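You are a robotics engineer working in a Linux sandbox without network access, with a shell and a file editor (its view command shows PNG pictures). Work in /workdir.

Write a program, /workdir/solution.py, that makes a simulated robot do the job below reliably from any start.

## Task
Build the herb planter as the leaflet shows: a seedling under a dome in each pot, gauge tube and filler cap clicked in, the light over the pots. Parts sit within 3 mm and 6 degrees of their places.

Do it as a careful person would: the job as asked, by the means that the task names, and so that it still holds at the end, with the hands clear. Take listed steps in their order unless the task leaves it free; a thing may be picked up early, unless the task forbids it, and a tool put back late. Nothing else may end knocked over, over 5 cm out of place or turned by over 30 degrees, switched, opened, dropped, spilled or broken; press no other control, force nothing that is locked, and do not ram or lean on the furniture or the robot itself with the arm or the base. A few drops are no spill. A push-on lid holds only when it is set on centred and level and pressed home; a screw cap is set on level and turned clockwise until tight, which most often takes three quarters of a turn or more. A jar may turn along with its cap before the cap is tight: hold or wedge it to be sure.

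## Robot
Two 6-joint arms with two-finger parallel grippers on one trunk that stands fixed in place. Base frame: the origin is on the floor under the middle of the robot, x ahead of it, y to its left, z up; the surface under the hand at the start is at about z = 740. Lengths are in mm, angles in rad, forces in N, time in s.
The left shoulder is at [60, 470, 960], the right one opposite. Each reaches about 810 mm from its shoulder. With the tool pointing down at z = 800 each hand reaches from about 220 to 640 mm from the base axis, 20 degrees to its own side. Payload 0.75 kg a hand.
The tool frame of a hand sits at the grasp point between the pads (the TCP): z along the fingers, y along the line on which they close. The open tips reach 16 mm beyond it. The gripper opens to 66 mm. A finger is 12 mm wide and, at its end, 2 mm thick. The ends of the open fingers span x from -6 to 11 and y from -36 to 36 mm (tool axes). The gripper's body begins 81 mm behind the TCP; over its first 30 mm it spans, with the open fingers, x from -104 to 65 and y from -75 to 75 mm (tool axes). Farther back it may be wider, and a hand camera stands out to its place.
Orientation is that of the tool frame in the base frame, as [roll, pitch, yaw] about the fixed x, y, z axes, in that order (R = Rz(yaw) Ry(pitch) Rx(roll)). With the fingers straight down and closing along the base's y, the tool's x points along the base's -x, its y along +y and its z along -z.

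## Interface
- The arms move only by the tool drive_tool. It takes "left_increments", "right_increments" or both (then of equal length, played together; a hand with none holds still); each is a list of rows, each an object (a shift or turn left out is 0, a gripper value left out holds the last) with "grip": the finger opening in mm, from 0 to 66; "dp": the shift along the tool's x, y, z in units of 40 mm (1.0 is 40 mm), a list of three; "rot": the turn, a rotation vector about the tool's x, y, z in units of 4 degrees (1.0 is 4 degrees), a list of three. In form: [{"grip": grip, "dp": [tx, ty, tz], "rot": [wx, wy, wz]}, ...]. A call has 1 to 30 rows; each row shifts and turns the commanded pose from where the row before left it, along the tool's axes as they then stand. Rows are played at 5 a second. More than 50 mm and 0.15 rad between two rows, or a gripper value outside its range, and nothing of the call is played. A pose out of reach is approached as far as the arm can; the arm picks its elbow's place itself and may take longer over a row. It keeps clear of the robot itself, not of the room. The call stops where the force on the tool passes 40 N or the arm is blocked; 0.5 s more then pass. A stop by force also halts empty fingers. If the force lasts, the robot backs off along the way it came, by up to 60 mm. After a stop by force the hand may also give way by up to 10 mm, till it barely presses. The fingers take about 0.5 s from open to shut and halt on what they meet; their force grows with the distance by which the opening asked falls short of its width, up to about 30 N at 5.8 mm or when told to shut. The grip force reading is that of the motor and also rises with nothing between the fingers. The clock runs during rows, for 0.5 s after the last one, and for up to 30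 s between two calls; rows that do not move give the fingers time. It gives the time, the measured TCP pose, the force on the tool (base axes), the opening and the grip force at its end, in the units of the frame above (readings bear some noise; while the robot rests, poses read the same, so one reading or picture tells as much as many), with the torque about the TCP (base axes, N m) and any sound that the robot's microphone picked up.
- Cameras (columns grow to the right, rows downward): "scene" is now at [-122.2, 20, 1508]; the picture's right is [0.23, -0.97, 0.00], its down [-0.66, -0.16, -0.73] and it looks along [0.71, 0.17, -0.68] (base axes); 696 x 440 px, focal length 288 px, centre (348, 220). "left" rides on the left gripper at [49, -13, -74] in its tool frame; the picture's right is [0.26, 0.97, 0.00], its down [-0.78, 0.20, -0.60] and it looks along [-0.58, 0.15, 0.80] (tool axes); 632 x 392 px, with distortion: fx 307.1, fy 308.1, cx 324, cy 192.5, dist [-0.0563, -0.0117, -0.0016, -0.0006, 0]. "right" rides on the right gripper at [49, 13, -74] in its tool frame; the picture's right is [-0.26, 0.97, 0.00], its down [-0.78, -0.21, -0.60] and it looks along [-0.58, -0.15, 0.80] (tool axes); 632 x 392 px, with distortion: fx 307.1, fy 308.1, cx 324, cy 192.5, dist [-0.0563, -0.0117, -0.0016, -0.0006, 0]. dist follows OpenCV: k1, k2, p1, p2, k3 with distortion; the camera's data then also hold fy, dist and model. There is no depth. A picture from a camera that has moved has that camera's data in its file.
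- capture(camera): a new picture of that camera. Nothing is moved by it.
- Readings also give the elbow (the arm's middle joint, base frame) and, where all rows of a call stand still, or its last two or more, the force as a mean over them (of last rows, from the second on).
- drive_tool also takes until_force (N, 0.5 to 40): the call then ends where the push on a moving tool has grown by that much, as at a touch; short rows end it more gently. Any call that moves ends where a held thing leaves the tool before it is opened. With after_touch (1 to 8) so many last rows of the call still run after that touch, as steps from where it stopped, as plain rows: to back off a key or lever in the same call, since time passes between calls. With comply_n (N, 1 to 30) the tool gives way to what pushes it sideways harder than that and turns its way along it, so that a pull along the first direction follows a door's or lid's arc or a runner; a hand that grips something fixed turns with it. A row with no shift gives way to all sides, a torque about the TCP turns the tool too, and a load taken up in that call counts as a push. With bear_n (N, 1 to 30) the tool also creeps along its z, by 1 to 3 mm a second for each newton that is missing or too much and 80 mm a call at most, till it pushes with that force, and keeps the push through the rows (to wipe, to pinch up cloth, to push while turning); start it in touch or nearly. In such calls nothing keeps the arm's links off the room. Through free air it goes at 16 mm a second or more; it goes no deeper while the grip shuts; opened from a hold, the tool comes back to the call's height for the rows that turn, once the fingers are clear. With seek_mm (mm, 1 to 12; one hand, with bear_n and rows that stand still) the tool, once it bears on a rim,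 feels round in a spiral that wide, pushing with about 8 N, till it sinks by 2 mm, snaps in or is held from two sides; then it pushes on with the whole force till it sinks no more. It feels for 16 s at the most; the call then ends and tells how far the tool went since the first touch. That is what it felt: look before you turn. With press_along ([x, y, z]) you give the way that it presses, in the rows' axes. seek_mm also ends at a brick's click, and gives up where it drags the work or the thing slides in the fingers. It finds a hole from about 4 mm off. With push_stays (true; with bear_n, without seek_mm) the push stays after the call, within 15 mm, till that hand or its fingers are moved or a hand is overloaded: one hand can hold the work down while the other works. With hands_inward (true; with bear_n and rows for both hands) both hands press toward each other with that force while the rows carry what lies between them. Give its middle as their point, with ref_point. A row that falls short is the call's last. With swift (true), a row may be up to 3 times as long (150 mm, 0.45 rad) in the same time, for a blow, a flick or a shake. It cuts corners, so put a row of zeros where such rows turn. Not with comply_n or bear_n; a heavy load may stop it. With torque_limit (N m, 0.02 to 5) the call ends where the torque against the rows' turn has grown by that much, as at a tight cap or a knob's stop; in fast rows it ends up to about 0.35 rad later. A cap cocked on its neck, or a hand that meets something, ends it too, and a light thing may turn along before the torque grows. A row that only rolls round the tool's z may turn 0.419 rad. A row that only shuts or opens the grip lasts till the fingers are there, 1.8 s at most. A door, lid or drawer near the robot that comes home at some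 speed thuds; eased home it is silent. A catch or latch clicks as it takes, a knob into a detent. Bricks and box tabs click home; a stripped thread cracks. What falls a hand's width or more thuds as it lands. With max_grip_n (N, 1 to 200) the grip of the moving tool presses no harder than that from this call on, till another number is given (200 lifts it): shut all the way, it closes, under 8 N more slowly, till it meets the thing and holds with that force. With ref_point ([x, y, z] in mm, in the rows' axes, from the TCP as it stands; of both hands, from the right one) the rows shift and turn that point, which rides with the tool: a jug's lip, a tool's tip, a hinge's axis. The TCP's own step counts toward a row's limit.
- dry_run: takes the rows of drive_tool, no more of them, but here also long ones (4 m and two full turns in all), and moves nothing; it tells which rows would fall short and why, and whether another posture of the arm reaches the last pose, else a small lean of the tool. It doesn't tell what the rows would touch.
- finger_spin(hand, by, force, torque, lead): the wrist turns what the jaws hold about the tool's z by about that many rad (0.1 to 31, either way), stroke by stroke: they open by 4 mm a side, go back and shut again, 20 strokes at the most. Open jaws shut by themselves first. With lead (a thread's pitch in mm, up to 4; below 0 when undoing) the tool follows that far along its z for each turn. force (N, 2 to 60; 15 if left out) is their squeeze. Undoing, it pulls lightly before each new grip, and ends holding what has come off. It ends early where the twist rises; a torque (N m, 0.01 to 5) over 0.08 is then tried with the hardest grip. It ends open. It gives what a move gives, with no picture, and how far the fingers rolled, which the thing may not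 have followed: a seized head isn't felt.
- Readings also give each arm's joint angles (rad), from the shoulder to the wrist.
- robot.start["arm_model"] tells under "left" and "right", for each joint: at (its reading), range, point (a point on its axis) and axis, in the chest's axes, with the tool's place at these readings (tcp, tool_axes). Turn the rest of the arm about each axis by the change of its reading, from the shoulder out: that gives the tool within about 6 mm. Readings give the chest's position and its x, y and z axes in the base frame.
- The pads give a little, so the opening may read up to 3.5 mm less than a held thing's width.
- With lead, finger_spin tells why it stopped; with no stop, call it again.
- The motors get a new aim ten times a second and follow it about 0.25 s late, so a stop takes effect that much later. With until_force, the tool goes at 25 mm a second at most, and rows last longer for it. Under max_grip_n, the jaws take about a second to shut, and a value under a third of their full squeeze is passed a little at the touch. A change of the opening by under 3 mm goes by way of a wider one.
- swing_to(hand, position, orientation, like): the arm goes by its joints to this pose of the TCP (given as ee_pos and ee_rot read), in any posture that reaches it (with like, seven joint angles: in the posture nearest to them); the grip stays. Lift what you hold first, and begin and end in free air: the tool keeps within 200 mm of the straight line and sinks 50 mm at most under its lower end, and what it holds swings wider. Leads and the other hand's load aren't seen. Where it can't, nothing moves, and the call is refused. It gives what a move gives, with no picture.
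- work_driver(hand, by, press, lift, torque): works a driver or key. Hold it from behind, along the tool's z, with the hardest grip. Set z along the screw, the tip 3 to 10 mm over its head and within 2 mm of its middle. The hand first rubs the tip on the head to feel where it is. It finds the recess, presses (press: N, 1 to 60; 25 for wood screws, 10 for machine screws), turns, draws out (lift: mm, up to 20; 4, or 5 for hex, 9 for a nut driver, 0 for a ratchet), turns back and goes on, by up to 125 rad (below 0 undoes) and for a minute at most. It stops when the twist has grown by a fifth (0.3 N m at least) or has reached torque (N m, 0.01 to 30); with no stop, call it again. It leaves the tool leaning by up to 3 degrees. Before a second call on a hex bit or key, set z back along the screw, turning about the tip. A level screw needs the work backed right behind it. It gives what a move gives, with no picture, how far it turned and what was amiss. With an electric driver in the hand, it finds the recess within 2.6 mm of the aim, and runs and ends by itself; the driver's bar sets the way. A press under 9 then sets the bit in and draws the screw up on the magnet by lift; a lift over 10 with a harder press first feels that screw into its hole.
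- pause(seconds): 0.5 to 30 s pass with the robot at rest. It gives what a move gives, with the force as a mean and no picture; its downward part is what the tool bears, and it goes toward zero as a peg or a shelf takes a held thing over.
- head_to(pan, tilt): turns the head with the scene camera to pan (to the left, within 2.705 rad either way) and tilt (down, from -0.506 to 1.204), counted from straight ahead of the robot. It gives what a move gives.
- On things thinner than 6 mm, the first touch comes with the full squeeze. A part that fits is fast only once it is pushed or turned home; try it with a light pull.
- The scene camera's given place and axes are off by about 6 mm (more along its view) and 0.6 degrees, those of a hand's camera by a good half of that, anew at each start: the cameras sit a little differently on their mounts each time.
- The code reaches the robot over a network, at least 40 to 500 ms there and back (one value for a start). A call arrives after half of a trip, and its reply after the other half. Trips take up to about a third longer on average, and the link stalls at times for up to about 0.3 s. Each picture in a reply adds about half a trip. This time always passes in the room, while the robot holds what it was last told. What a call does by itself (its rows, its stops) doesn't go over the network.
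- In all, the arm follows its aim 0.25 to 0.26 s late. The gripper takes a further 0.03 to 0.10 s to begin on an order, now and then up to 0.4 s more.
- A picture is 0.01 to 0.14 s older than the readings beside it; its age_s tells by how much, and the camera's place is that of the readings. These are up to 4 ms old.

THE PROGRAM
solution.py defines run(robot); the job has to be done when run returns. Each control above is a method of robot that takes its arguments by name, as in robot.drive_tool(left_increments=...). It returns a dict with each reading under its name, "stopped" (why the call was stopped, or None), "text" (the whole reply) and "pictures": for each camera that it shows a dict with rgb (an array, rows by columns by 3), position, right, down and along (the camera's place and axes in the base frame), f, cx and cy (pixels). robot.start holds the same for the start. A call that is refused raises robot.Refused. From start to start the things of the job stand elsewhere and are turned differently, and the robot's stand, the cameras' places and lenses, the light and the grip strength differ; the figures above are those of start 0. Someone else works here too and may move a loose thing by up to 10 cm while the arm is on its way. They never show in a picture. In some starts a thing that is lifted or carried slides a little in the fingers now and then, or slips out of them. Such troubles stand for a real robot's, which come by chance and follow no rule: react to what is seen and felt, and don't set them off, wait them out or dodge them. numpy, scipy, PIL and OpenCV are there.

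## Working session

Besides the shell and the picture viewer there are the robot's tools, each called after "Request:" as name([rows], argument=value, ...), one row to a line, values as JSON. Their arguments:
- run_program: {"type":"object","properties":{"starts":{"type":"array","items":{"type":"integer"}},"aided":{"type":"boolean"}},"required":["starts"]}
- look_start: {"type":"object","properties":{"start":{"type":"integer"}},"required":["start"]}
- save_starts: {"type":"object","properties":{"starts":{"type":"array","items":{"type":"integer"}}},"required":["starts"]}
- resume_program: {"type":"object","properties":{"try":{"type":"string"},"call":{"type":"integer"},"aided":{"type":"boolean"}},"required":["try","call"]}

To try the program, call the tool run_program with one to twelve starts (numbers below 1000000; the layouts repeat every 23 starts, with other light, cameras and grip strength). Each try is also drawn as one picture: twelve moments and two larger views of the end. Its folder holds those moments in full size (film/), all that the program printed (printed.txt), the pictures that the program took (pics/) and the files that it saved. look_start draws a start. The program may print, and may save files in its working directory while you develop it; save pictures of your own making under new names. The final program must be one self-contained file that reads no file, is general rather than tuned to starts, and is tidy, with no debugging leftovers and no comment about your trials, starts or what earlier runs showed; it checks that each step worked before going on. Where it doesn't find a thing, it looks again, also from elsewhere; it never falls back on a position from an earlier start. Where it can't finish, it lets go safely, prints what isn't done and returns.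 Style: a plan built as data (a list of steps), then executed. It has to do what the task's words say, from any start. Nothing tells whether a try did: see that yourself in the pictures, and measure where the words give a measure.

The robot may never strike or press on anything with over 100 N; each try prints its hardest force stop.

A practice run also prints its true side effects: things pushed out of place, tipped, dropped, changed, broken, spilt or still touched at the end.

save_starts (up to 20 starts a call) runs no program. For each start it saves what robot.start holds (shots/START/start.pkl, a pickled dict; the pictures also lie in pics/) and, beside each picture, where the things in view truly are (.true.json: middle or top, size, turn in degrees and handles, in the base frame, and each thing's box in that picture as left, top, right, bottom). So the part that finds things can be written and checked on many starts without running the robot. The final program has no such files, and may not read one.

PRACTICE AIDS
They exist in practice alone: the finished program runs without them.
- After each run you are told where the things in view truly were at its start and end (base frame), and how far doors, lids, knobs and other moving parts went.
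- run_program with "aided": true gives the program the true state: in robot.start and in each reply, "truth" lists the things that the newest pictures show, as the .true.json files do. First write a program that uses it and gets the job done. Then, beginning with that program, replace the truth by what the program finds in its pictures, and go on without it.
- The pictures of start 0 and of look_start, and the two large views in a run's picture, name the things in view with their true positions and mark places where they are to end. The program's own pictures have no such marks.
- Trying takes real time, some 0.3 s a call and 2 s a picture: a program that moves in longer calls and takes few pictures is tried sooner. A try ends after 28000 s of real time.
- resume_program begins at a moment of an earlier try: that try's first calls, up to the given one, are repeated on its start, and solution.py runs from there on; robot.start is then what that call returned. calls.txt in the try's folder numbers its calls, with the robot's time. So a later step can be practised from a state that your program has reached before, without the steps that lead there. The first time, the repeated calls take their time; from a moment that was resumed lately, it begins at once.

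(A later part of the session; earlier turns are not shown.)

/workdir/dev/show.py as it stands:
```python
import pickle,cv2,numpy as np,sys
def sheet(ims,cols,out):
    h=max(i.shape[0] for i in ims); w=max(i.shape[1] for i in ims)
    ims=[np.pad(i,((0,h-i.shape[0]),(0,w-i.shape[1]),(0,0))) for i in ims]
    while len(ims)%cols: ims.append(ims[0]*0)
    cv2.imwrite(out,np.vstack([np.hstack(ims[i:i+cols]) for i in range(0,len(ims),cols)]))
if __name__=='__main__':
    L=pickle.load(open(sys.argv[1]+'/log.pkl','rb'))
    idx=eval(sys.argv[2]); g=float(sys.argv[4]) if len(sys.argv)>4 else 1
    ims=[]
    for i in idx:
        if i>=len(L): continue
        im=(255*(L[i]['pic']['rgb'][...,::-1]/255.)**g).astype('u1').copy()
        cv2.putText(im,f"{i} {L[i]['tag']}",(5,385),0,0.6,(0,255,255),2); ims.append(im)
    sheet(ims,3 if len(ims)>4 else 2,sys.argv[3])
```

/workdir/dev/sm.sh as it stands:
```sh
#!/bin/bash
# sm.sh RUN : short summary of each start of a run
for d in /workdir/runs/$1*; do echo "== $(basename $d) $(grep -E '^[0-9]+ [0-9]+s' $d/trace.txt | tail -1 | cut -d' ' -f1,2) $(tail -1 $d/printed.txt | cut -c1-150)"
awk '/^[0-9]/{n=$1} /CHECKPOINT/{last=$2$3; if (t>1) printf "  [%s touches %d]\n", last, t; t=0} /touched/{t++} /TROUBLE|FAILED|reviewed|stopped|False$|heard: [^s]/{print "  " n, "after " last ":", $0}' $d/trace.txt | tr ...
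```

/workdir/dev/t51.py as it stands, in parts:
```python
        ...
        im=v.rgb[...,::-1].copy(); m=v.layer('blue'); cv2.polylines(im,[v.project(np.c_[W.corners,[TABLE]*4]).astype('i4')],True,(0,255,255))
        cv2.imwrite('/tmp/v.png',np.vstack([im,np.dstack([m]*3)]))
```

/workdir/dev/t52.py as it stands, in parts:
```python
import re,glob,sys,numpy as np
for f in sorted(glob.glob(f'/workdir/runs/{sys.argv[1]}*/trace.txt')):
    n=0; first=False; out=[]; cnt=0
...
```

Request:
run_program(starts=[46,48,55,60,61,62,63,64,65,66,67,68])

```text
start 46: the program ran to its end; ended at 1481 s after 728 calls; force stops 0; side effects: none; picture: runs/033_start46/film.png
truly, at the start (base frame, mm): planter trough middle [522.0, -31.0, 770.0], turned -91.0 degrees; planter deck middle [480.0, 384.0, 763.0], turned 180.0 degrees; seedling pot middle [376.0, -125.0, 766.0], turned -120.0 degrees; basil seedling middle [608.0, -379.0, 780.0], turned -98.0 degrees; seedling dome middle [538.0, -281.0, 765.0], turned -110.0 degrees; seedling pot middle [752.0, -350.0, 766.0], turned -96.0 degrees; basil seedling middle [295.0, -207.0, 776.0], turned -163.0 degrees; seedling dome middle [522.0, -570.0, 761.0], turned 11.0 degrees; seedling pot middle [385.0, 115.0, 766.0], turned 65.0 degrees; basil seedling middle [407.0, -316.0, 780.0], turned 133.0 degrees; seedling dome middle [368.0, -250.0, 765.0], turned -9.0 degrees; seedling pot middle [618.0, -304.0, 770.0], turned 21.0 degrees; basil seedling middle [633.0, -111.0, 776.0], turned -130.0 degrees; seedling dome middle [426.0, -395.0, 765.0], turned -2.0 degrees; level float middle [568.0, -444.0, 788.0], turned -91.0 degrees; light post middle [604.0, 250.0, 809.0], turned -90.0 degrees
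truly, at the end (base frame, mm): planter trough middle [351.0, -10.0, 770.0], turned -91.0 degrees; planter deck middle [351.0, -11.0, 812.0], turned -91.0 degrees; seedling pot middle [328.0, 26.0, 789.0], turned -87.0 degrees; basil seedling middle [331.0, 97.0, 802.0], turned -70.0 degrees; seedling dome middle [330.0, 98.0, 829.0], turned -35.0 degrees; seedling pot middle [327.0, -119.0, 789.0], turned -100.0 degrees; basil seedling middle [327.0, -120.0, 802.0], turned -165.0 degrees; seedling dome middle [328.0, 25.0, 829.0], turned 70.0 degrees; seedling pot middle [330.0, 98.0, 789.0], turned -12.0 degrees; basil seedling middle [327.0, -47.0, 802.0], turned 173.0 degrees; seedling dome middle [327.0, -47.0, 829.0], turned 21.0 degrees; seedling pot middle [327.0, -46.0, 789.0], turned 38.0 degrees; basil seedling middle [329.0, 25.0, 802.0], turned -131.0 degrees; seedling dome middle [326.0, -119.0, 829.0], turned 29.0 degrees; light post middle [604.0, 250.0, 809.0], turned -90.0 degrees; grow light middle [437.0, 250.0, 757.0], turned 0.0 degrees
Trying again, since the float has moved.
Trying again, since the pot has moved.
Trying again, since the seedling has moved.
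Trying again, since the dome has moved.
Trying again, since the post is not where it was.
Trying again, since no grasp takes the post to its seat.
Trying again, since no grasp takes the post to its seat.
Trying again, since no grasp takes the post to its seat.
Trying again, since no grasp takes the post to its seat.
Trying again, since no grasp takes the post to its seat.
Trying again, since no grasp takes the post to its seat.
Trying again, since no grasp takes the post to its seat.
Trying again, since no grasp takes the post to its seat.
Trying again, since no grasp takes the post to its seat.
Trying again, since no grasp takes the post to its seat.
Trying again, since no grasp takes the post to its seat.
FAILED post
undone ['post', 'lamp'] cpu 240

start 48: the program ran to its end; ended at 1753 s after 728 calls; force stops 0; side effects: none; picture: runs/033_start48/film.png
truly, at the start (base frame, mm): planter trough middle [450.0, 67.0, 770.0], turned -92.0 degrees; planter deck middle [444.0, 445.0, 763.0], turned -179.0 degrees; seedling pot middle [478.0, -243.0, 770.0], turned -99.0 degrees; basil seedling middle [335.0, -458.0, 776.0], turned 159.0 degrees; seedling dome middle [505.0, -451.0, 761.0], turned -37.0 degrees; seedling pot middle [272.0, -84.0, 766.0], turned 73.0 degrees; basil seedling middle [250.0, -474.0, 776.0], turned 134.0 degrees; seedling dome middle [584.0, 4.0, 761.0], turned -154.0 degrees; seedling pot middle [321.0, 54.0, 766.0], turned 149.0 degrees; basil seedling middle [573.0, -226.0, 780.0], turned -109.0 degrees; seedling dome middle [693.0, -455.0, 761.0], turned 29.0 degrees; seedling pot middle [588.0, 128.0, 766.0], turned 33.0 degrees; basil seedling middle [363.0, -295.0, 780.0], turned -141.0 degrees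; seedling dome middle [341.0, -91.0, 761.0], turned -179.0 degrees; level float middle [515.0, -390.0, 788.0], turned -90.0 degrees; light post middle [571.0, 313.0, 809.0], turned -89.0 degrees
truly, at the end (base frame, mm): planter trough middle [362.0, 12.0, 770.0], turned -28.0 degrees; planter deck middle [362.0, 11.0, 812.0], turned -28.0 degrees; seedling pot middle [447.0, -59.0, 789.0], turned -68.0 degrees; basil seedling middle [256.0, 42.0, 802.0], turned -60.0 degrees; seedling dome middle [255.0, 42.0, 829.0], turned -25.0 degrees; seedling pot middle [383.0, -25.0, 789.0], turned 101.0 degrees; basil seedling middle [320.0, 8.0, 802.0], turned 96.0 degrees; seedling dome middle [320.0, 9.0, 829.0], turned 164.0 degrees; seedling pot middle [320.0, 9.0, 789.0], turned 152.0 degrees; basil seedling middle [448.0, -59.0, 802.0], turned -77.0 degrees; seedling dome middle [383.0, -24.0, 829.0], turned 74.0 degrees; seedling pot middle [255.0, 42.0, 789.0], turned -28.0 degrees; basil seedling middle [384.0, -25.0, 802.0], turned -85.0 degrees; seedling dome middle [447.0, -58.0, 829.0], turned 180.0 degrees; light post middle [380.0, 45.0, 870.0], turned -118.0 degrees; grow light middle [364.0, 15.0, 925.0], turned -28.0 degrees
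Trying again, since something is in the way of the right hand.
Trying again, since the deck is not where it was.
undone [] cpu 209

start 55: the program ran to its end; ended at 1327 s after 653 calls; force stops 1, the hardest at 40 N; side effects: none; picture: runs/033_start55/film.png
truly, at the start (base frame, mm): planter trough middle [492.0, 88.0, 770.0], turned -94.0 degrees; planter deck middle [502.0, 515.0, 765.0], turned 26.0 degrees; seedling pot middle [344.0, -81.0, 766.0], turned 78.0 degrees; basil seedling middle [338.0, -304.0, 780.0], turned 158.0 degrees; seedling dome middle [424.0, -451.0, 761.0], turned 78.0 degrees; seedling pot middle [759.0, -321.0, 766.0], turned 99.0 degrees; basil seedling middle [612.0, -87.0, 776.0], turned 167.0 degrees; seedling dome middle [475.0, -195.0, 765.0], turned -81.0 degrees; seedling pot middle [335.0, 152.0, 766.0], turned 13.0 degrees; basil seedling middle [359.0, -9.0, 776.0], turned 147.0 degrees; seedling dome middle [541.0, -284.0, 765.0], turned -68.0 degrees; seedling pot middle [519.0, -412.0, 766.0], turned 86.0 degrees; basil seedling middle [574.0, -183.0, 780.0], turned -139.0 degrees; seedling dome middle [297.0, -199.0, 761.0], turned 177.0 degrees; level float middle [565.0, -340.0, 788.0], turned -90.0 degrees; light post middle [599.0, 336.0, 809.0], turned -85.0 degrees
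truly, at the end (base frame, mm): planter trough middle [336.0, 48.0, 770.0], turned -91.0 degrees; planter deck middle [335.0, 48.0, 812.0], turned -91.0 degrees; seedling pot middle [312.0, 12.0, 789.0], turned 71.0 degrees; basil seedling middle [311.0, 13.0, 802.0], turned -117.0 degrees; seedling dome middle [312.0, 11.0, 829.0], turned 107.0 degrees; seedling pot middle [310.0, -60.0, 789.0], turned 90.0 degrees; basil seedling middle [310.0, -60.0, 802.0], turned -122.0 degrees; seedling dome middle [315.0, 157.0, 829.0], turned -83.0 degrees; seedling pot middle [315.0, 157.0, 789.0], turned 21.0 degrees; basil seedling middle [314.0, 85.0, 802.0], turned 57.0 degrees; seedling dome middle [315.0, 85.0, 829.0], turned -24.0 degrees; seedling pot middle [314.0, 85.0, 789.0], turned 148.0 degrees; basil seedling middle [314.0, 157.0, 802.0], turned -57.0 degrees; seedling dome middle [310.0, -60.0, 829.0], turned -168.0 degrees; level float middle [371.0, -65.0, 790.0], turned -61.0 degrees; light post middle [374.0, 47.0, 870.0], turned 179.0 degrees
Trying again, since the right hand stopped: stopped in row 1 (right hand): the force on the tool passed its limit at 40 N (the readings are from after the stop); the commanded pose is now the measured one.
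Trying again, since the pot has moved.
undone [] cpu 202

start 60: the program ran to its end; ended at 1359 s after 659 calls; force stops 0; side effects: none; picture: runs/033_start60/film.png
truly, at the start (base frame, mm): planter trough middle [429.0, 99.0, 770.0], turned -3.0 degrees; planter deck middle [455.0, 574.0, 763.0], turned -169.0 degrees; seedling pot middle [382.0, -167.0, 770.0], turned -175.0 degrees; basil seedling middle [450.0, -426.0, 776.0], turned 12.0 degrees; seedling dome middle [345.0, -234.0, 765.0], turned -91.0 degrees; seedling pot middle [456.0, -106.0, 770.0], turned 15.0 degrees; basil seedling middle [270.0, -14.0, 776.0], turned -160.0 degrees; seedling dome middle [606.0, -358.0, 761.0], turned -9.0 degrees; seedling pot middle [706.0, -317.0, 766.0], turned -114.0 degrees; basil seedling middle [556.0, -163.0, 780.0], turned 88.0 degrees; seedling dome middle [381.0, -85.0, 765.0], turned -116.0 degrees; seedling pot middle [555.0, -96.0, 770.0], turned -90.0 degrees; basil seedling middle [471.0, -18.0, 776.0], turned 159.0 degrees; seedling dome middle [678.0, -187.0, 761.0], turned -18.0 degrees; level float middle [515.0, -290.0, 788.0], turned -90.0 degrees; light post middle [603.0, 467.0, 809.0], turned -79.0 degrees
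truly, at the end (base frame, mm): planter trough middle [385.0, 25.0, 770.0], turned 0.0 degrees; planter deck middle [384.0, 25.0, 812.0], turned 0.0 degrees; seedling pot middle [349.0, 4.0, 789.0], turned -157.0 degrees; basil seedling middle [276.0, 2.0, 802.0], turned 99.0 degrees; seedling dome middle [350.0, 4.0, 829.0], turned -135.0 degrees; basil seedling middle [349.0, 5.0, 802.0], turned -178.0 degrees; seedling dome middle [493.0, 4.0, 829.0], turned -10.0 degrees; seedling pot middle [277.0, 3.0, 789.0], turned -41.0 degrees; basil seedling middle [493.0, 4.0, 802.0], turned 93.0 degrees; seedling dome middle [422.0, 4.0, 829.0], turned -123.0 degrees; seedling pot middle [493.0, 4.0, 789.0], turned -90.0 degrees; basil seedling middle [422.0, 4.0, 802.0], turned 172.0 degrees; seedling dome middle [277.0, 3.0, 829.0], turned 64.0 degrees; level float middle [497.0, 64.0, 790.0], turned -104.0 degrees; light post middle [383.0, 65.0, 870.0], turned -180.0 degrees; grow light middle [349.0, 65.0, 925.0], turned -90.0 degrees
undone [] cpu 159

start 61: the program ran to its end; ended at 2089 s after 839 calls; force stops 0; side effects: none; picture: runs/033_start61/film.png
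truly, at the start (base frame, mm): planter trough middle [510.0, 140.0, 770.0], turned 7.0 degrees; planter deck middle [539.0, 532.0, 765.0], turned -20.0 degrees; seedling pot middle [340.0, -101.0, 770.0], turned 169.0 degrees; basil seedling middle [713.0, -302.0, 776.0], turned 117.0 degrees; seedling dome middle [412.0, -167.0, 765.0], turned -101.0 degrees; seedling pot middle [747.0, -191.0, 766.0], turned -122.0 degrees; basil seedling middle [315.0, 21.0, 776.0], turned 77.0 degrees; seedling dome middle [309.0, 85.0, 761.0], turned 129.0 degrees; seedling pot middle [465.0, -381.0, 766.0], turned -170.0 degrees; basil seedling middle [399.0, 1.0, 776.0], turned 135.0 degrees; seedling dome middle [591.0, -2.0, 761.0], turned 132.0 degrees; seedling pot middle [482.0, 4.0, 766.0], turned -35.0 degrees; basil seedling middle [429.0, -300.0, 780.0], turned 124.0 degrees; seedling dome middle [592.0, -205.0, 765.0], turned -2.0 degrees; level float middle [565.0, -290.0, 788.0], turned -90.0 degrees; light post middle [608.0, 341.0, 809.0], turned -91.0 degrees
truly, at the end (base frame, mm): planter trough middle [399.0, 114.0, 770.0], turned 63.0 degrees; planter deck middle [561.0, 139.0, 759.0], turned 66.0 degrees; seedling pot middle [340.0, -101.0, 770.0], turned 169.0 degrees; basil seedling middle [713.0, -302.0, 776.0], turned 117.0 degrees; seedling dome middle [412.0, -167.0, 765.0], turned -101.0 degrees; seedling pot middle [747.0, -191.0, 766.0], turned -122.0 degrees; basil seedling middle [320.0, 245.0, 776.0], turned 89.0 degrees; seedling dome middle [367.0, 461.0, 765.0], turned 155.0 degrees; seedling pot middle [465.0, -381.0, 766.0], turned -170.0 degrees; basil seedling middle [321.0, 574.0, 776.0], turned -89.0 degrees; seedling dome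 middle [646.0, -10.0, 761.0], turned 87.0 degrees; seedling pot middle [754.0, 106.0, 770.0], turned 33.0 degrees; basil seedling middle [429.0, -300.0, 780.0], turned 124.0 degrees; seedling dome middle [592.0, -205.0, 765.0], turned -2.0 degrees; light post middle [612.0, 359.0, 809.0], turned -88.0 degrees; grow light middle [447.0, 351.0, 757.0], turned -170.0 degrees
Trying again, since the gauge tube has popped out.
Trying again, since the deck is not where it was.
Trying again, since something is in the way of the left hand.
Trying again, since something is in the way of the left hand.
Trying again, since something is in the way of the left hand.
Trying again, since the deck is not where it was.
Trying again, since the deck is not where it was.
Trying again, since something is in the way of the left hand.
Trying again, since something is in the way of the left hand.
Trying again, since something is in the way of the left hand.
Trying again, since something is in the way of the left hand.
FAILED gauge tube
undone ['gauge tube', 'pot 2', 'pot 3', 'pot 4', 'seedling 1', 'seedling 2', 'seedling 3', 'seedling 4', 'dome 1', 'dome 2', 'dome 3', 'dome 4', 'post', 'lamp'] cpu 489

start 62: the program ran to its end; ended at 1610 s after 653 calls; force stops 0; side effects: none; picture: runs/033_start62/film.png
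truly, at the start (base frame, mm): planter trough middle [381.0, 143.0, 770.0], turned 106.0 degrees; planter deck middle [485.0, 593.0, 765.0], turned 21.0 degrees; seedling pot middle [363.0, -372.0, 766.0], turned 92.0 degrees; basil seedling middle [247.0, -176.0, 776.0], turned 85.0 degrees; seedling dome middle [470.0, -405.0, 761.0], turned 84.0 degrees; seedling pot middle [467.0, -215.0, 770.0], turned -88.0 degrees; basil seedling middle [696.0, -128.0, 776.0], turned 106.0 degrees; seedling dome middle [340.0, -170.0, 765.0], turned 62.0 degrees; seedling pot middle [549.0, 149.0, 766.0], turned -67.0 degrees; basil seedling middle [292.0, -286.0, 780.0], turned 33.0 degrees; seedling dome middle [566.0, 73.0, 761.0], turned -90.0 degrees; seedling pot middle [564.0, -101.0, 770.0], turned -70.0 degrees; basil seedling middle [587.0, -414.0, 776.0], turned 83.0 degrees; seedling dome middle [687.0, -244.0, 761.0], turned -126.0 degrees; level float middle [515.0, -290.0, 788.0], turned -90.0 degrees; light post middle [565.0, 379.0, 809.0], turned -91.0 degrees
truly, at the end (base frame, mm): planter trough middle [393.0, 45.0, 770.0], turned -177.0 degrees; planter deck middle [392.0, 45.0, 812.0], turned -177.0 degrees; seedling pot middle [283.0, 62.0, 789.0], turned 81.0 degrees; basil seedling middle [428.0, 70.0, 802.0], turned 13.0 degrees; seedling dome middle [356.0, 66.0, 829.0], turned 87.0 degrees; seedling pot middle [355.0, 66.0, 789.0], turned -77.0 degrees; basil seedling middle [283.0, 63.0, 802.0], turned -180.0 degrees; seedling dome middle [283.0, 62.0, 829.0], turned 50.0 degrees; seedling pot middle [499.0, 72.0, 789.0], turned -39.0 degrees; basil seedling middle [356.0, 67.0, 802.0], turned -11.0 degrees; seedling dome middle [499.0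, 71.0, 829.0], turned -16.0 degrees; seedling pot middle [427.0, 70.0, 789.0], turned -36.0 degrees; basil seedling middle [498.0, 72.0, 802.0], turned 85.0 degrees; seedling dome middle [428.0, 69.0, 829.0], turned -81.0 degrees; level float middle [282.0, 2.0, 790.0], turned -44.0 degrees; light post middle [393.0, 5.0, 870.0], turned -177.0 degrees
undone [] cpu 172

start 63: the program ran to its end; ended at 1318 s after 635 calls; force stops 0; side effects: none; picture: runs/033_start63/film.png
truly, at the start (base frame, mm): planter trough middle [465.0, 43.0, 770.0], turned -94.0 degrees; planter deck middle [414.0, 432.0, 763.0], turned 180.0 degrees; seedling pot middle [304.0, -72.0, 766.0], turned -119.0 degrees; basil seedling middle [288.0, -361.0, 780.0], turned 56.0 degrees; seedling dome middle [394.0, -527.0, 761.0], turned 103.0 degrees; seedling pot middle [285.0, 66.0, 766.0], turned 50.0 degrees; basil seedling middle [478.0, -204.0, 780.0], turned -83.0 degrees; seedling dome middle [452.0, -378.0, 765.0], turned 122.0 degrees; seedling pot middle [586.0, 27.0, 766.0], turned -91.0 degrees; basil seedling middle [396.0, -208.0, 780.0], turned -5.0 degrees; seedling dome middle [551.0, -322.0, 765.0], turned -173.0 degrees; seedling pot middle [694.0, -295.0, 766.0], turned 110.0 degrees; basil seedling middle [316.0, -225.0, 780.0], turned 173.0 degrees; seedling dome middle [571.0, -191.0, 765.0], turned 143.0 degrees; level float middle [515.0, -390.0, 788.0], turned -90.0 degrees; light post middle [538.0, 298.0, 809.0], turned -90.0 degrees
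truly, at the end (base frame, mm): planter trough middle [368.0, 12.0, 770.0], turned -61.0 degrees; planter deck middle [368.0, 12.0, 812.0], turned -61.0 degrees; seedling pot middle [401.0, -93.0, 789.0], turned -136.0 degrees; basil seedling middle [400.0, -93.0, 802.0], turned 58.0 degrees; seedling dome middle [368.0, -30.0, 829.0], turned -171.0 degrees; seedling pot middle [367.0, -30.0, 789.0], turned 165.0 degrees; basil seedling middle [297.0, 97.0, 802.0], turned -37.0 degrees; seedling dome middle [401.0, -93.0, 829.0], turned 148.0 degrees; seedling pot middle [297.0, 96.0, 789.0], turned -161.0 degrees; basil seedling middle [332.0, 33.0, 802.0], turned 22.0 degrees; seedling dome middle [331.0, 33.0, 829.0], turned -161.0 degrees; seedling pot middle [331.0, 33.0, 789.0], turned 154.0 degrees; basil seedling middle [367.0, -30.0, 802.0], turned -127.0 degrees; seedling dome middle [297.0, 95.0, 829.0], turned -160.0 degrees; level float middle [456.0, -67.0, 790.0], turned -30.0 degrees; light post middle [402.0, 31.0, 870.0], turned -151.0 degrees
Trying again, since the dome is not where it was.
undone [] cpu 177

start 64: the program ran to its end; ended at 1298 s after 623 calls; force stops 0; side effects: none; picture: runs/033_start64/film.png
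truly, at the start (base frame, mm): planter trough middle [565.0, 18.0, 770.0], turned -84.0 degrees; planter deck middle [511.0, 454.0, 765.0], turned 19.0 degrees; seedling pot middle [305.0, -99.0, 766.0], turned -11.0 degrees; basil seedling middle [778.0, -324.0, 776.0], turned 154.0 degrees; seedling dome middle [369.0, -522.0, 761.0], turned 79.0 degrees; seedling pot middle [372.0, -187.0, 770.0], turned 82.0 degrees; basil seedling middle [552.0, -329.0, 780.0], turned -85.0 degrees; seedling dome middle [639.0, -500.0, 761.0], turned 62.0 degrees; seedling pot middle [441.0, -520.0, 766.0], turned -178.0 degrees; basil seedling middle [374.0, -104.0, 776.0], turned -71.0 degrees; seedling dome middle [744.0, -251.0, 761.0], turned 43.0 degrees; seedling pot middle [380.0, 28.0, 766.0], turned 97.0 degrees; basil seedling middle [459.0, -364.0, 780.0], turned 86.0 degrees; seedling dome middle [378.0, -282.0, 765.0], turned -35.0 degrees; level float middle [565.0, -390.0, 788.0], turned -90.0 degrees; light post middle [591.0, 279.0, 809.0], turned -88.0 degrees
truly, at the end (base frame, mm): planter trough middle [376.0, 16.0, 770.0], turned -75.0 degrees; planter deck middle [376.0, 16.0, 812.0], turned -75.0 degrees; seedling pot middle [345.0, 45.0, 789.0], turned 13.0 degrees; basil seedling middle [383.0, -95.0, 802.0], turned 140.0 degrees; seedling dome middle [364.0, -25.0, 829.0], turned 177.0 degrees; seedling pot middle [364.0, -25.0, 789.0], turned 132.0 degrees; basil seedling middle [344.0, 45.0, 802.0], turned -19.0 degrees; seedling dome middle [327.0, 115.0, 829.0], turned 107.0 degrees; seedling pot middle [383.0, -95.0, 789.0], turned -148.0 degrees; basil seedling middle [327.0, 115.0, 802.0], turned -26.0 degrees; seedling dome middle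 [383.0, -94.0, 829.0], turned 32.0 degrees; seedling pot middle [326.0, 115.0, 789.0], turned 103.0 degrees; basil seedling middle [364.0, -24.0, 802.0], turned -177.0 degrees; seedling dome middle [345.0, 45.0, 829.0], turned -60.0 degrees; level float middle [442.0, -82.0, 790.0], turned -58.0 degrees; light post middle [413.0, 26.0, 870.0], turned -165.0 degrees
undone [] cpu 176

start 65: the program ran to its end; ended at 1464 s after 597 calls; force stops 0; side effects: none; picture: runs/033_start65/film.png
truly, at the start (base frame, mm): planter trough middle [473.0, 176.0, 770.0], turned 179.0 degrees; planter deck middle [494.0, 460.0, 763.0], turned 177.0 degrees; seedling pot middle [334.0, -80.0, 766.0], turned 15.0 degrees; basil seedling middle [545.0, -44.0, 776.0], turned -71.0 degrees; seedling dome middle [394.0, -408.0, 761.0], turned 44.0 degrees; seedling pot middle [461.0, -195.0, 770.0], turned 131.0 degrees; basil seedling middle [586.0, -219.0, 780.0], turned -17.0 degrees; seedling dome middle [522.0, 55.0, 761.0], turned -155.0 degrees; seedling pot middle [513.0, -284.0, 770.0], turned -39.0 degrees; basil seedling middle [585.0, 60.0, 776.0], turned -173.0 degrees; seedling dome middle [467.0, -354.0, 765.0], turned -170.0 degrees; seedling pot middle [742.0, -271.0, 766.0], turned 67.0 degrees; basil seedling middle [623.0, -70.0, 776.0], turned 173.0 degrees; seedling dome middle [477.0, -30.0, 761.0], turned -32.0 degrees; level float middle [558.0, -351.0, 788.0], turned -91.0 degrees; light post middle [612.0, 321.0, 809.0], turned -93.0 degrees
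truly, at the end (base frame, mm): planter trough middle [350.0, 52.0, 770.0], turned -90.0 degrees; planter deck middle [348.0, 51.0, 816.0], turned -88.0 degrees; seedling pot middle [365.0, -246.0, 770.0], turned -1.0 degrees; basil seedling middle [545.0, -44.0, 776.0], turned -71.0 degrees; seedling dome middle [394.0, -408.0, 761.0], turned 44.0 degrees; seedling pot middle [461.0, -194.0, 770.0], turned 131.0 degrees; basil seedling middle [586.0, -219.0, 780.0], turned -17.0 degrees; seedling dome middle [522.0, 55.0, 761.0], turned -155.0 degrees; seedling pot middle [513.0, -284.0, 770.0], turned -39.0 degrees; basil seedling middle [585.0, 60.0, 776.0], turned -173.0 degrees; seedling dome middle [467.0, -353.0, 765.0], turned -171.0 degrees; seedling pot middle [742.0, -271.0, 766.0], turned 67.0 degrees; basil seedling middle [623.0, -70.0, 776.0], turned 173.0 degrees; seedling dome middle [477.0, -30.0, 761.0], turned -32.0 degrees; light post middle [612.0, 321.0, 809.0], turned -93.0 degrees; grow light middle [445.0, 328.0, 757.0], turned -3.0 degrees
Trying again, since the filler cap does not go into its seat.
Trying again, since the deck is not where it was.
Trying again, since the deck is not where it was.
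Trying again, since the deck is not where it was.
Trying again, since the deck is not where it was.
Trying again, since the deck is not where it was.
FAILED filler cap
undone ['filler cap', 'gauge tube', 'pot 1', 'pot 2', 'pot 3', 'pot 4', 'seedling 1', 'seedling 2', 'seedling 3', 'seedling 4', 'dome 1', 'dome 2', 'dome 3', 'dome 4', 'post', 'lamp'] cpu 308

start 66: the program ran to its end; ended at 575 s after 263 calls; force stops 0; side effects: none; picture: runs/033_start66/film.png
truly, at the start (base frame, mm): planter trough middle [439.0, 109.0, 770.0], turned -34.0 degrees; planter deck middle [400.0, 529.0, 765.0], turned -172.0 degrees; seedling pot middle [286.0, -220.0, 770.0], turned 167.0 degrees; basil seedling middle [491.0, -224.0, 780.0], turned -55.0 degrees; seedling dome middle [418.0, -263.0, 765.0], turned 35.0 degrees; seedling pot middle [389.0, -85.0, 770.0], turned -91.0 degrees; basil seedling middle [656.0, -288.0, 776.0], turned 9.0 degrees; seedling dome middle [313.0, -417.0, 761.0], turned 76.0 degrees; seedling pot middle [310.0, -85.0, 770.0], turned 151.0 degrees; basil seedling middle [513.0, -355.0, 776.0], turned 50.0 degrees; seedling dome middle [433.0, -399.0, 761.0], turned -157.0 degrees; seedling pot middle [519.0, -108.0, 770.0], turned 167.0 degrees; basil seedling middle [611.0, -353.0, 776.0], turned -52.0 degrees; seedling dome middle [372.0, -167.0, 765.0], turned -92.0 degrees; level float middle [504.0, -282.0, 788.0], turned -91.0 degrees; light post middle [562.0, 368.0, 809.0], turned -82.0 degrees
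truly, at the end (base frame, mm): planter trough middle [373.0, 36.0, 770.0], turned -1.0 degrees; planter deck middle [372.0, 36.0, 812.0], turned 0.0 degrees; seedling pot middle [286.0, -220.0, 770.0], turned 167.0 degrees; basil seedling middle [491.0, -224.0, 780.0], turned -55.0 degrees; seedling dome middle [418.0, -263.0, 765.0], turned 35.0 degrees; seedling pot middle [389.0, -85.0, 770.0], turned -91.0 degrees; basil seedling middle [656.0, -288.0, 776.0], turned 9.0 degrees; seedling dome middle [313.0, -417.0, 761.0], turned 76.0 degrees; seedling pot middle [310.0, -85.0, 770.0], turned 151.0 degrees; basil seedling middle [513.0, -355.0, 776.0], turned 50.0 degrees; seedling dome middle [433.0, -399.0, 761.0], turned -157.0 degrees; seedling pot middle [519.0, -108.0, 770.0], turned 167.0 degrees; basil seedling middle [611.0, -353.0, 776.0], turned -52.0 degrees; seedling dome middle [372.0, -167.0, 765.0], turned -92.0 degrees; level float middle [485.0, 73.0, 790.0], turned -121.0 degrees; light post middle [561.0, 369.0, 809.0], turned -82.0 degrees
Trying again, since the deck does not go into its seat.
Trying again, since no grasp takes the gauge tube to its seat.
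Trying again, since no grasp takes the gauge tube to its seat.
Trying again, since no grasp takes the gauge tube to its seat.
Trying again, since no grasp takes the gauge tube to its seat.
Trying again, since no grasp takes the gauge tube to its seat.
Trying again, since no grasp takes the gauge tube to its seat.
Trying again, since no grasp takes the gauge tube to its seat.
Trying again, since no grasp takes the gauge tube to its seat.
Trying again, since no grasp takes the gauge tube to its seat.
Trying again, since no grasp takes the gauge tube to its seat.
Trying again, since no grasp takes the gauge tube to its seat.
Trying again, since no grasp takes the gauge tube to its seat.
FAILED gauge tube
undone ['gauge tube', 'pot 1', 'pot 2', 'pot 3', 'pot 4', 'seedling 1', 'seedling 2', 'seedling 3', 'seedling 4', 'dome 1', 'dome 2', 'dome 3', 'dome 4', 'post', 'lamp'] cpu 157

start 67: the program ran to its end; ended at 1341 s after 660 calls; force stops 0; side effects: none; picture: runs/033_start67/film.png
truly, at the start (base frame, mm): planter trough middle [440.0, 26.0, 770.0], turned -89.0 degrees; planter deck middle [421.0, 392.0, 763.0], turned 178.0 degrees; seedling pot middle [299.0, 32.0, 766.0], turned 52.0 degrees; basil seedling middle [624.0, -447.0, 776.0], turned 137.0 degrees; seedling dome middle [295.0, -215.0, 765.0], turned 59.0 degrees; seedling pot middle [288.0, 133.0, 766.0], turned 96.0 degrees; basil seedling middle [312.0, -323.0, 780.0], turned 92.0 degrees; seedling dome middle [311.0, -388.0, 765.0], turned 14.0 degrees; seedling pot middle [572.0, -5.0, 766.0], turned 85.0 degrees; basil seedling middle [557.0, -529.0, 776.0], turned 173.0 degrees; seedling dome middle [298.0, -44.0, 761.0], turned -89.0 degrees; seedling pot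 middle [485.0, -263.0, 770.0], turned -159.0 degrees; basil seedling middle [396.0, -451.0, 776.0], turned 96.0 degrees; seedling dome middle [661.0, -306.0, 761.0], turned -141.0 degrees; level float middle [515.0, -390.0, 788.0], turned -90.0 degrees; light post middle [541.0, 255.0, 809.0], turned -92.0 degrees
truly, at the end (base frame, mm): planter trough middle [377.0, 17.0, 770.0], turned -57.0 degrees; planter deck middle [378.0, 18.0, 812.0], turned -57.0 degrees; seedling pot middle [339.0, 36.0, 789.0], turned 78.0 degrees; basil seedling middle [302.0, 99.0, 802.0], turned -160.0 degrees; seedling dome middle [338.0, 36.0, 829.0], turned 2.0 degrees; seedling pot middle [378.0, -25.0, 789.0], turned 108.0 degrees; basil seedling middle [417.0, -84.0, 802.0], turned 96.0 degrees; seedling dome middle [378.0, -25.0, 829.0], turned 16.0 degrees; seedling pot middle [301.0, 98.0, 789.0], turned 120.0 degrees; basil seedling middle [338.0, 37.0, 802.0], turned -127.0 degrees; seedling dome middle [301.0, 99.0, 829.0], turned 165.0 degrees; seedling pot middle [418.0, -84.0, 789.0], turned -126.0 degrees; basil seedling middle [377.0, -25.0, 802.0], turned 110.0 degrees; seedling dome middle [417.0, -84.0, 829.0], turned -123.0 degrees; level float middle [470.0, -57.0, 790.0], turned -45.0 degrees; light post middle [410.0, 38.0, 870.0], turned -147.0 degrees
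undone [] cpu 201

start 68: the program ran to its end; ended at 1273 s after 637 calls; force stops 0; side effects: none; picture: runs/033_start68/film.png
truly, at the start (base frame, mm): planter trough middle [492.0, 20.0, 770.0], turned -86.0 degrees; planter deck middle [574.0, 438.0, 765.0], turned -166.0 degrees; seedling pot middle [591.0, -323.0, 770.0], turned -1.0 degrees; basil seedling middle [618.0, -399.0, 780.0], turned 55.0 degrees; seedling dome middle [291.0, -414.0, 761.0], turned -171.0 degrees; seedling pot middle [344.0, -47.0, 766.0], turned -149.0 degrees; basil seedling middle [635.0, -92.0, 776.0], turned -174.0 degrees; seedling dome middle [465.0, -351.0, 765.0], turned 111.0 degrees; seedling pot middle [703.0, -265.0, 766.0], turned -69.0 degrees; basil seedling middle [377.0, -318.0, 780.0], turned 30.0 degrees; seedling dome middle [421.0, -544.0, 761.0], turned 32.0 degrees; seedling pot middle [366.0, -126.0, 766.0], turned 0.0 degrees; basil seedling middle [453.0, -272.0, 780.0], turned -123.0 degrees; seedling dome middle [643.0, -502.0, 761.0], turned 62.0 degrees; level float middle [565.0, -440.0, 788.0], turned -90.0 degrees; light post middle [609.0, 275.0, 809.0], turned -85.0 degrees
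truly, at the end (base frame, mm): planter trough middle [365.0, -35.0, 770.0], turned -76.0 degrees; planter deck middle [365.0, -35.0, 812.0], turned -76.0 degrees; seedling pot middle [317.0, 65.0, 789.0], turned 59.0 degrees; basil seedling middle [317.0, 66.0, 802.0], turned 115.0 degrees; seedling dome middle [369.0, -146.0, 829.0], turned -150.0 degrees; seedling pot middle [334.0, -6.0, 789.0], turned -151.0 degrees; basil seedling middle [369.0, -147.0, 802.0], turned 153.0 degrees; seedling dome middle [334.0, -6.0, 829.0], turned 155.0 degrees; seedling pot middle [369.0, -146.0, 789.0], turned -83.0 degrees; basil seedling middle [334.0, -6.0, 802.0], turned 62.0 degrees; seedling dome middle [352.0, -75.0, 829.0], turned 57.0 degrees; seedling pot middle [352.0, -75.0, 789.0], turned 0.0 degrees; basil seedling middle [353.0, -75.0, 802.0], turned -104.0 degrees; seedling dome middle [317.0, 65.0, 829.0], turned 136.0 degrees; light post middle [402.0, -26.0, 870.0], turned -166.0 degrees; grow light middle [369.0, -34.0, 925.0], turned -76.0 degrees
undone [] cpu 170
```

```bash
cd /workdir/dev; ./sm.sh 033 200 | grep -v "no grasp" | head -120; ls /workdir/runs/033_start60/film
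```

```text
== 033_start46 728 1481s undone ['post', 'lamp'] cpu 240
 48 after survey42: reviewed; lost ['post'] missing ['post'] not upright []
 54 after survey42: reviewed; lost ['post'] missing ['post'] not upright []
 60 after survey42: reviewed; lost [] missing [] not upright []
 202 after deck199: TROUBLE the float has moved
 295 after fillercap: verdict gauge tube rating 1.10 False
 357 after pot2: TROUBLE the pot has moved
 421 after pot4: TROUBLE the seedling has moved
 530 after seedling4: TROUBLE the dome has moved
 [dome1 touches 2]
 [dome2 touches 2]
 709 after dome4: TROUBLE the post is not where it was
 717 after dome4: reviewed; lost ['post'] missing ['post'] not upright []
 723 after dome4: reviewed; lost [] missing [] not upright [('post', [607.0, 249.0, 823.0], 180)]
 727 after dome4: FAILED post
== 033_start48 728 1753s undone [] cpu 209
 395 after seedling3: TROUBLE something is in the way of the right hand
 420 after seedling3: TROUBLE the deck is not where it was
 439 after seedling3: reviewed; lost [] missing [] not upright []
 [dome4 touches 2]
 [dome1 touches 2]
 [post694 touches 2]
== 033_start55 653 1327s undone [] cpu 202
 199 after float175: 199 448s r 3 [365.1 161.7 825.3] F [-3.2 -6.4 -0.6] gap 42.2 0.0 stops so far: 1, the hardest at 40 N | stopped in row 1 (right hand): the force on the tool passed its limit at 40
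 199 after float175: TROUBLE the right hand stopped: stopped in row 1 (right hand): the force on the tool passed its limit at 40 N (the readings are from after the stop); the commanded pose is now the
 212 after float175: 212 476s l 9 [377.7 155.9 849.7] F [ 0.8 -0.1 -4.3] gap 32.7 28.0 heard: pop | stops so far: 1, the hardest at 40 N
 [fillercap touches 2]
 290 after pot1: TROUBLE the pot has moved
== 033_start60 659 1359s undone [] cpu 159
 [float157 touches 2]
 [dome3 touches 3]
== 033_start61 839 2089s undone ['gauge tube', 'pot 2', 'pot 3', 'pot 4', 'seedling 1', 'seedling 2', 'seedling 3', 'seedling 4', 'dome 1', 'dome 2', 'dome 3', 'dome 4', 'post
 149 after site_trough123: verdict deck rating 1.01 False
 284 after fillercap: 284 671s l 11 [415.3 244.5 886.2] F [ 0. 0.2 -5.2] gap 24.8 0.1 heard: pop
 285 after fillercap: TROUBLE the gauge tube has popped out
 299 after fillercap: TROUBLE the deck is not where it was
 303 after fillercap: TROUBLE something is in the way of the left hand
 307 after fillercap: TROUBLE something is in the way of the left hand
 315 after fillercap: TROUBLE something is in the way of the left hand
 333 after fillercap: reviewed; lost ['deck', 'lamp', 'pot', 'post', 'dome'] missing ['lamp', 'pot', 'post', 'dome'] not upright []
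 339 after fillercap: verdict pot 1 rating 0.50 False
 339 after fillercap: verdict pot 2 rating 0.42 False
 339 after fillercap: verdict pot 3 rating 0.42 False
 339 after fillercap: verdict pot 4 rating 0.53 False
 339 after fillercap: verdict post rating 0.32 False
 339 after fillercap: reviewed; lost ['deck', 'lamp', 'post', 'dome'] missing ['lamp', 'post', 'dome'] not upright [('pot', [325.0, 170.0, 760.0], 77)]
 345 after fillercap: reviewed; lost ['deck', 'pot'] missing ['pot'] not upright [('dome', [614.0, 328.0, 765.0], 90)]
 352 after fillercap: verdict pot 1 rating 0.41 False
 352 after fillercap: verdict pot 2 rating 0.45 False
 352 after fillercap: reviewed; lost ['dome'] missing ['dome'] not upright [('pot', [330.0, -65.0, 765.0], 78), ('post', [560.0, -59.0, 745.0], 90)]
 359 after fillercap: reviewed; lost ['dome'] missing ['dome'] not upright [('pot', [330.0, -65.0, 765.0], 78), ('post', [613.0, 361.0, 807.0], 180)]
 365 after fillercap: reviewed; lost ['dome'] missing ['dome'] not upright [('pot', [330.0, -65.0, 765.0], 78), ('post', [613.0, 361.0, 807.0], 180)]
 371 after fillercap: reviewed; lost ['dome'] missing ['dome'] not upright [('pot', [330.0, -65.0, 765.0], 78), ('post', [613.0, 361.0, 807.0], 179)]
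 377 after fillercap: reviewed; lost ['dome'] missing ['dome'] not upright [('pot', [330.0, -65.0, 765.0], 78), ('post', [613.0, 361.0, 807.0], 180)]
 383 after fillercap: reviewed; lost ['dome', 'dome'] missing ['dome'] not upright [('pot', [330.0, -65.0, 765.0], 78), ('post', [613.0, 361.0, 807.0], 180)]
 389 after fillercap: reviewed; lost [] missing [] not upright [('pot', [330.0, -65.0, 765.0], 78), ('post', [613.0, 361.0, 807.0], 180), ('dome', [976.0, 231.0, 762.0], 88)]
 399 after fillercap: 399 1063s l 9 [577.6 256.2 816.5] F [ 0.3 0.5 -4.1] gap 15.4 32.9 heard: pop
 401 after fillercap: TROUBLE the deck is not where it was
 419 after fillercap: reviewed; lost ['deck', 'pot'] missing ['pot'] not upright [('post', [613.0, 361.0, 807.0], 180), ('dome', [976.0, 231.0, 762.0], 88)]
 425 after fillercap: verdict pot 1 rating 0.53 False
 425 after fillercap: verdict pot 2 rating 0.33 False
 425 after fillercap: verdict pot 3 rating 0.32 False
 425 after fillercap: verdict pot 4 rating 0.52 False
 425 after fillercap: reviewed; lost ['deck'] missing [] not upright [('post', [613.0, 361.0, 807.0], 180), ('dome', [976.0, 231.0, 762.0], 88), ('pot', [329.0, 171.0, 761.0], 77)]
 431 after fillercap: reviewed; lost ['deck'] missing [] not upright [('post', [613.0, 361.0, 807.0], 180), ('dome', [976.0, 231.0, 762.0], 88), ('pot', [343.0, 208.0, 759.0], 78)]
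 438 after fillercap: reviewed; lost [] missing [] not upright [('post', [614.0, 362.0, 807.0], 179), ('dome', [976.0, 231.0, 762.0], 88), ('pot', [343.0, 208.0, 759.0], 78)]
 451 after fillercap: TROUBLE the deck is not where it was
 469 after fillercap: reviewed; lost ['deck'] missing [] not upright [('post', [615.0, 363.0, 806.0], 179), ('dome', [976.0, 231.0, 762.0], 88), ('pot', [343.0, 208.0, 759.0], 78)]
 475 after fillercap: reviewed; lost ['deck', 'pot'] missing ['pot'] not upright [('post', [615.0, 362.0, 806.0], 179), ('dome', [976.0, 231.0, 762.0], 88)]
 481 after fillercap: reviewed; lost ['deck'] missing [] not upright [('post', [614.0, 361.0, 807.0], 180), ('dome', [976.0, 231.0, 762.0], 88)]
 488 after fillercap: reviewed; lost [] missing [] not upright [('post', [614.0, 362.0, 806.0], 180), ('dome', [976.0, 231.0, 762.0], 88)]
 604 after fillercap: TROUBLE something is in the way of the left hand
 648 after fillercap: TROUBLE something is in the way of the left hand
 746 after fillercap: TROUBLE something is in the way of the left hand
 826 after fillercap: TROUBLE something is in the way of the left hand
 826 after fillercap: FAILED gauge tube
 [withdraw839 touches 17]
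== 033_start62 653 1610s undone [] cpu 172
 111 after site_trough84: verdict deck rating 0.98 False
 [dome3 touches 2]
== 033_start63 635 1318s undone [] cpu 177
 [deck123 touches 2]
 440 after seedling4: TROUBLE the dome is not where it was
 448 after seedling4: verdict dome 1 rating 0.30 False
 448 after seedling4: verdict dome 2 rating 0.50 False
 448 after seedling4: verdict dome 4 rating 0.62 False
 448 after seedling4: reviewed; lost [] missing [] not upright []
== 033_start64 623 1298s undone [] cpu 176
== 033_start65 597 1464s undone ['filler cap', 'gauge tube', 'pot 1', 'pot 2', 'pot 3', 'pot 4', 'seedling 1', 'seedling 2', 'seedling 3', 'seedling 4', 'dome 1', 'dome 2', 'd
 48 after survey42: reviewed; lost ['gauge tube'] missing ['gauge tube'] not upright []
 54 after survey42: reviewed; lost ['gauge tube'] missing ['gauge tube'] not upright []
 60 after survey42: reviewed; lost ['gauge tube'] missing ['gauge tube'] not upright []
 66 after survey42: reviewed; lost ['gauge tube'] missing ['gauge tube'] not upright []
 72 after survey42: reviewed; lost [] missing [] not upright [('gauge tube', [546.0, -76.0, 768.0], 179)]
 172 after site_trough149: verdict deck rating 1.06 False
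 306 after float206: TROUBLE the filler cap does not go into its seat
 349 after float206: TROUBLE the deck is not where it was
 368 after float206: reviewed; lost [] missing [] not upright [('gauge tube', [546.0, -76.0, 768.0], 179)]
 400 after float206: TROUBLE the deck is not where it was
 419 after float206: reviewed; lost [] missing [] not upright [('gauge tube', [546.0, -76.0, 768.0], 179)]
 451 after float206: TROUBLE the deck is not where it was
 470 after float206: reviewed; lost [] missing [] not upright [('gauge tube', [546.0, -76.0, 768.0], 179)]
 505 after float206: TROUBLE the deck is not where it was
 524 after float206: reviewed; lost ['gauge tube'] missing ['gauge tube'] not upright []
 531 after float206: reviewed; lost ['gauge tube'] missing ['gauge tube'] not upright []
 537 after float206: reviewed; lost ['gauge tube'] missing ['gauge tube'] not upright []
 543 after float206: reviewed; lost ['gauge tube'] missing ['gauge tube'] not upright []
 550 after float206: reviewed; lost [] missing [] not upright [('gauge tube', [545.0, -73.0, 768.0], 179)]
 584 after float206: TROUBLE the deck is not where it was
 584 after float206: FAILED filler cap
 [withdraw597 touches 7]
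== 033_start66 263 575s undone ['gauge tube', 'pot 1', 'pot 2', 'pot 3', 'pot 4', 'seedling 1', 'seedling 2', 'seedling 3', 'seedling 4', 'dome 1', 'dome 2', 'dome 3', 'dome 
 153 after site_trough63: TROUBLE the deck does not go into its seat
 [deck195 touches 8]
 [float226 touches 2]
 262 after fillercap: FAILED gauge tube
== 033_start67 660 1341s undone [] cpu 201
 [dome1 touches 4]
== 033_start68 637 1273s undone [] cpu 170
 209 after fillercap: verdict gauge tube rating 1.18 False
00_0s.png
01_35s.png
02_78s.png
03_154s.png
04_216s.png
05_309s.png
06_481s.png
07_659s.png
08_862s.png
09_1010s.png
10_1186s.png
11_1359s.png
```

```bash
cd /workdir/dev; cat > ends.py <<'E'
import sys,glob,cv2,numpy as np
from show import sheet
ims=[]
for d in sorted(glob.glob(f'/workdir/runs/{sys.argv[1]}*')):
    im=cv2.imread(d+'/film.png'); h,w=im.shape[:2]
    f=sorted(glob.glob(d+'/film/*.png'))[-1]; im=cv2.imread(f)
    im=cv2.resize(im,(480,int(480*im.shape[0]/im.shape[1])),interpolation=cv2.INTER_AREA); cv2.putText(im,d.split('/')[-1],(5,20),0,.6,(0,255,0),2); ims.append(im)
sheet(ims,4,'/tmp/v.png')
E
python ends.py 032
```

```text
(no output)
```

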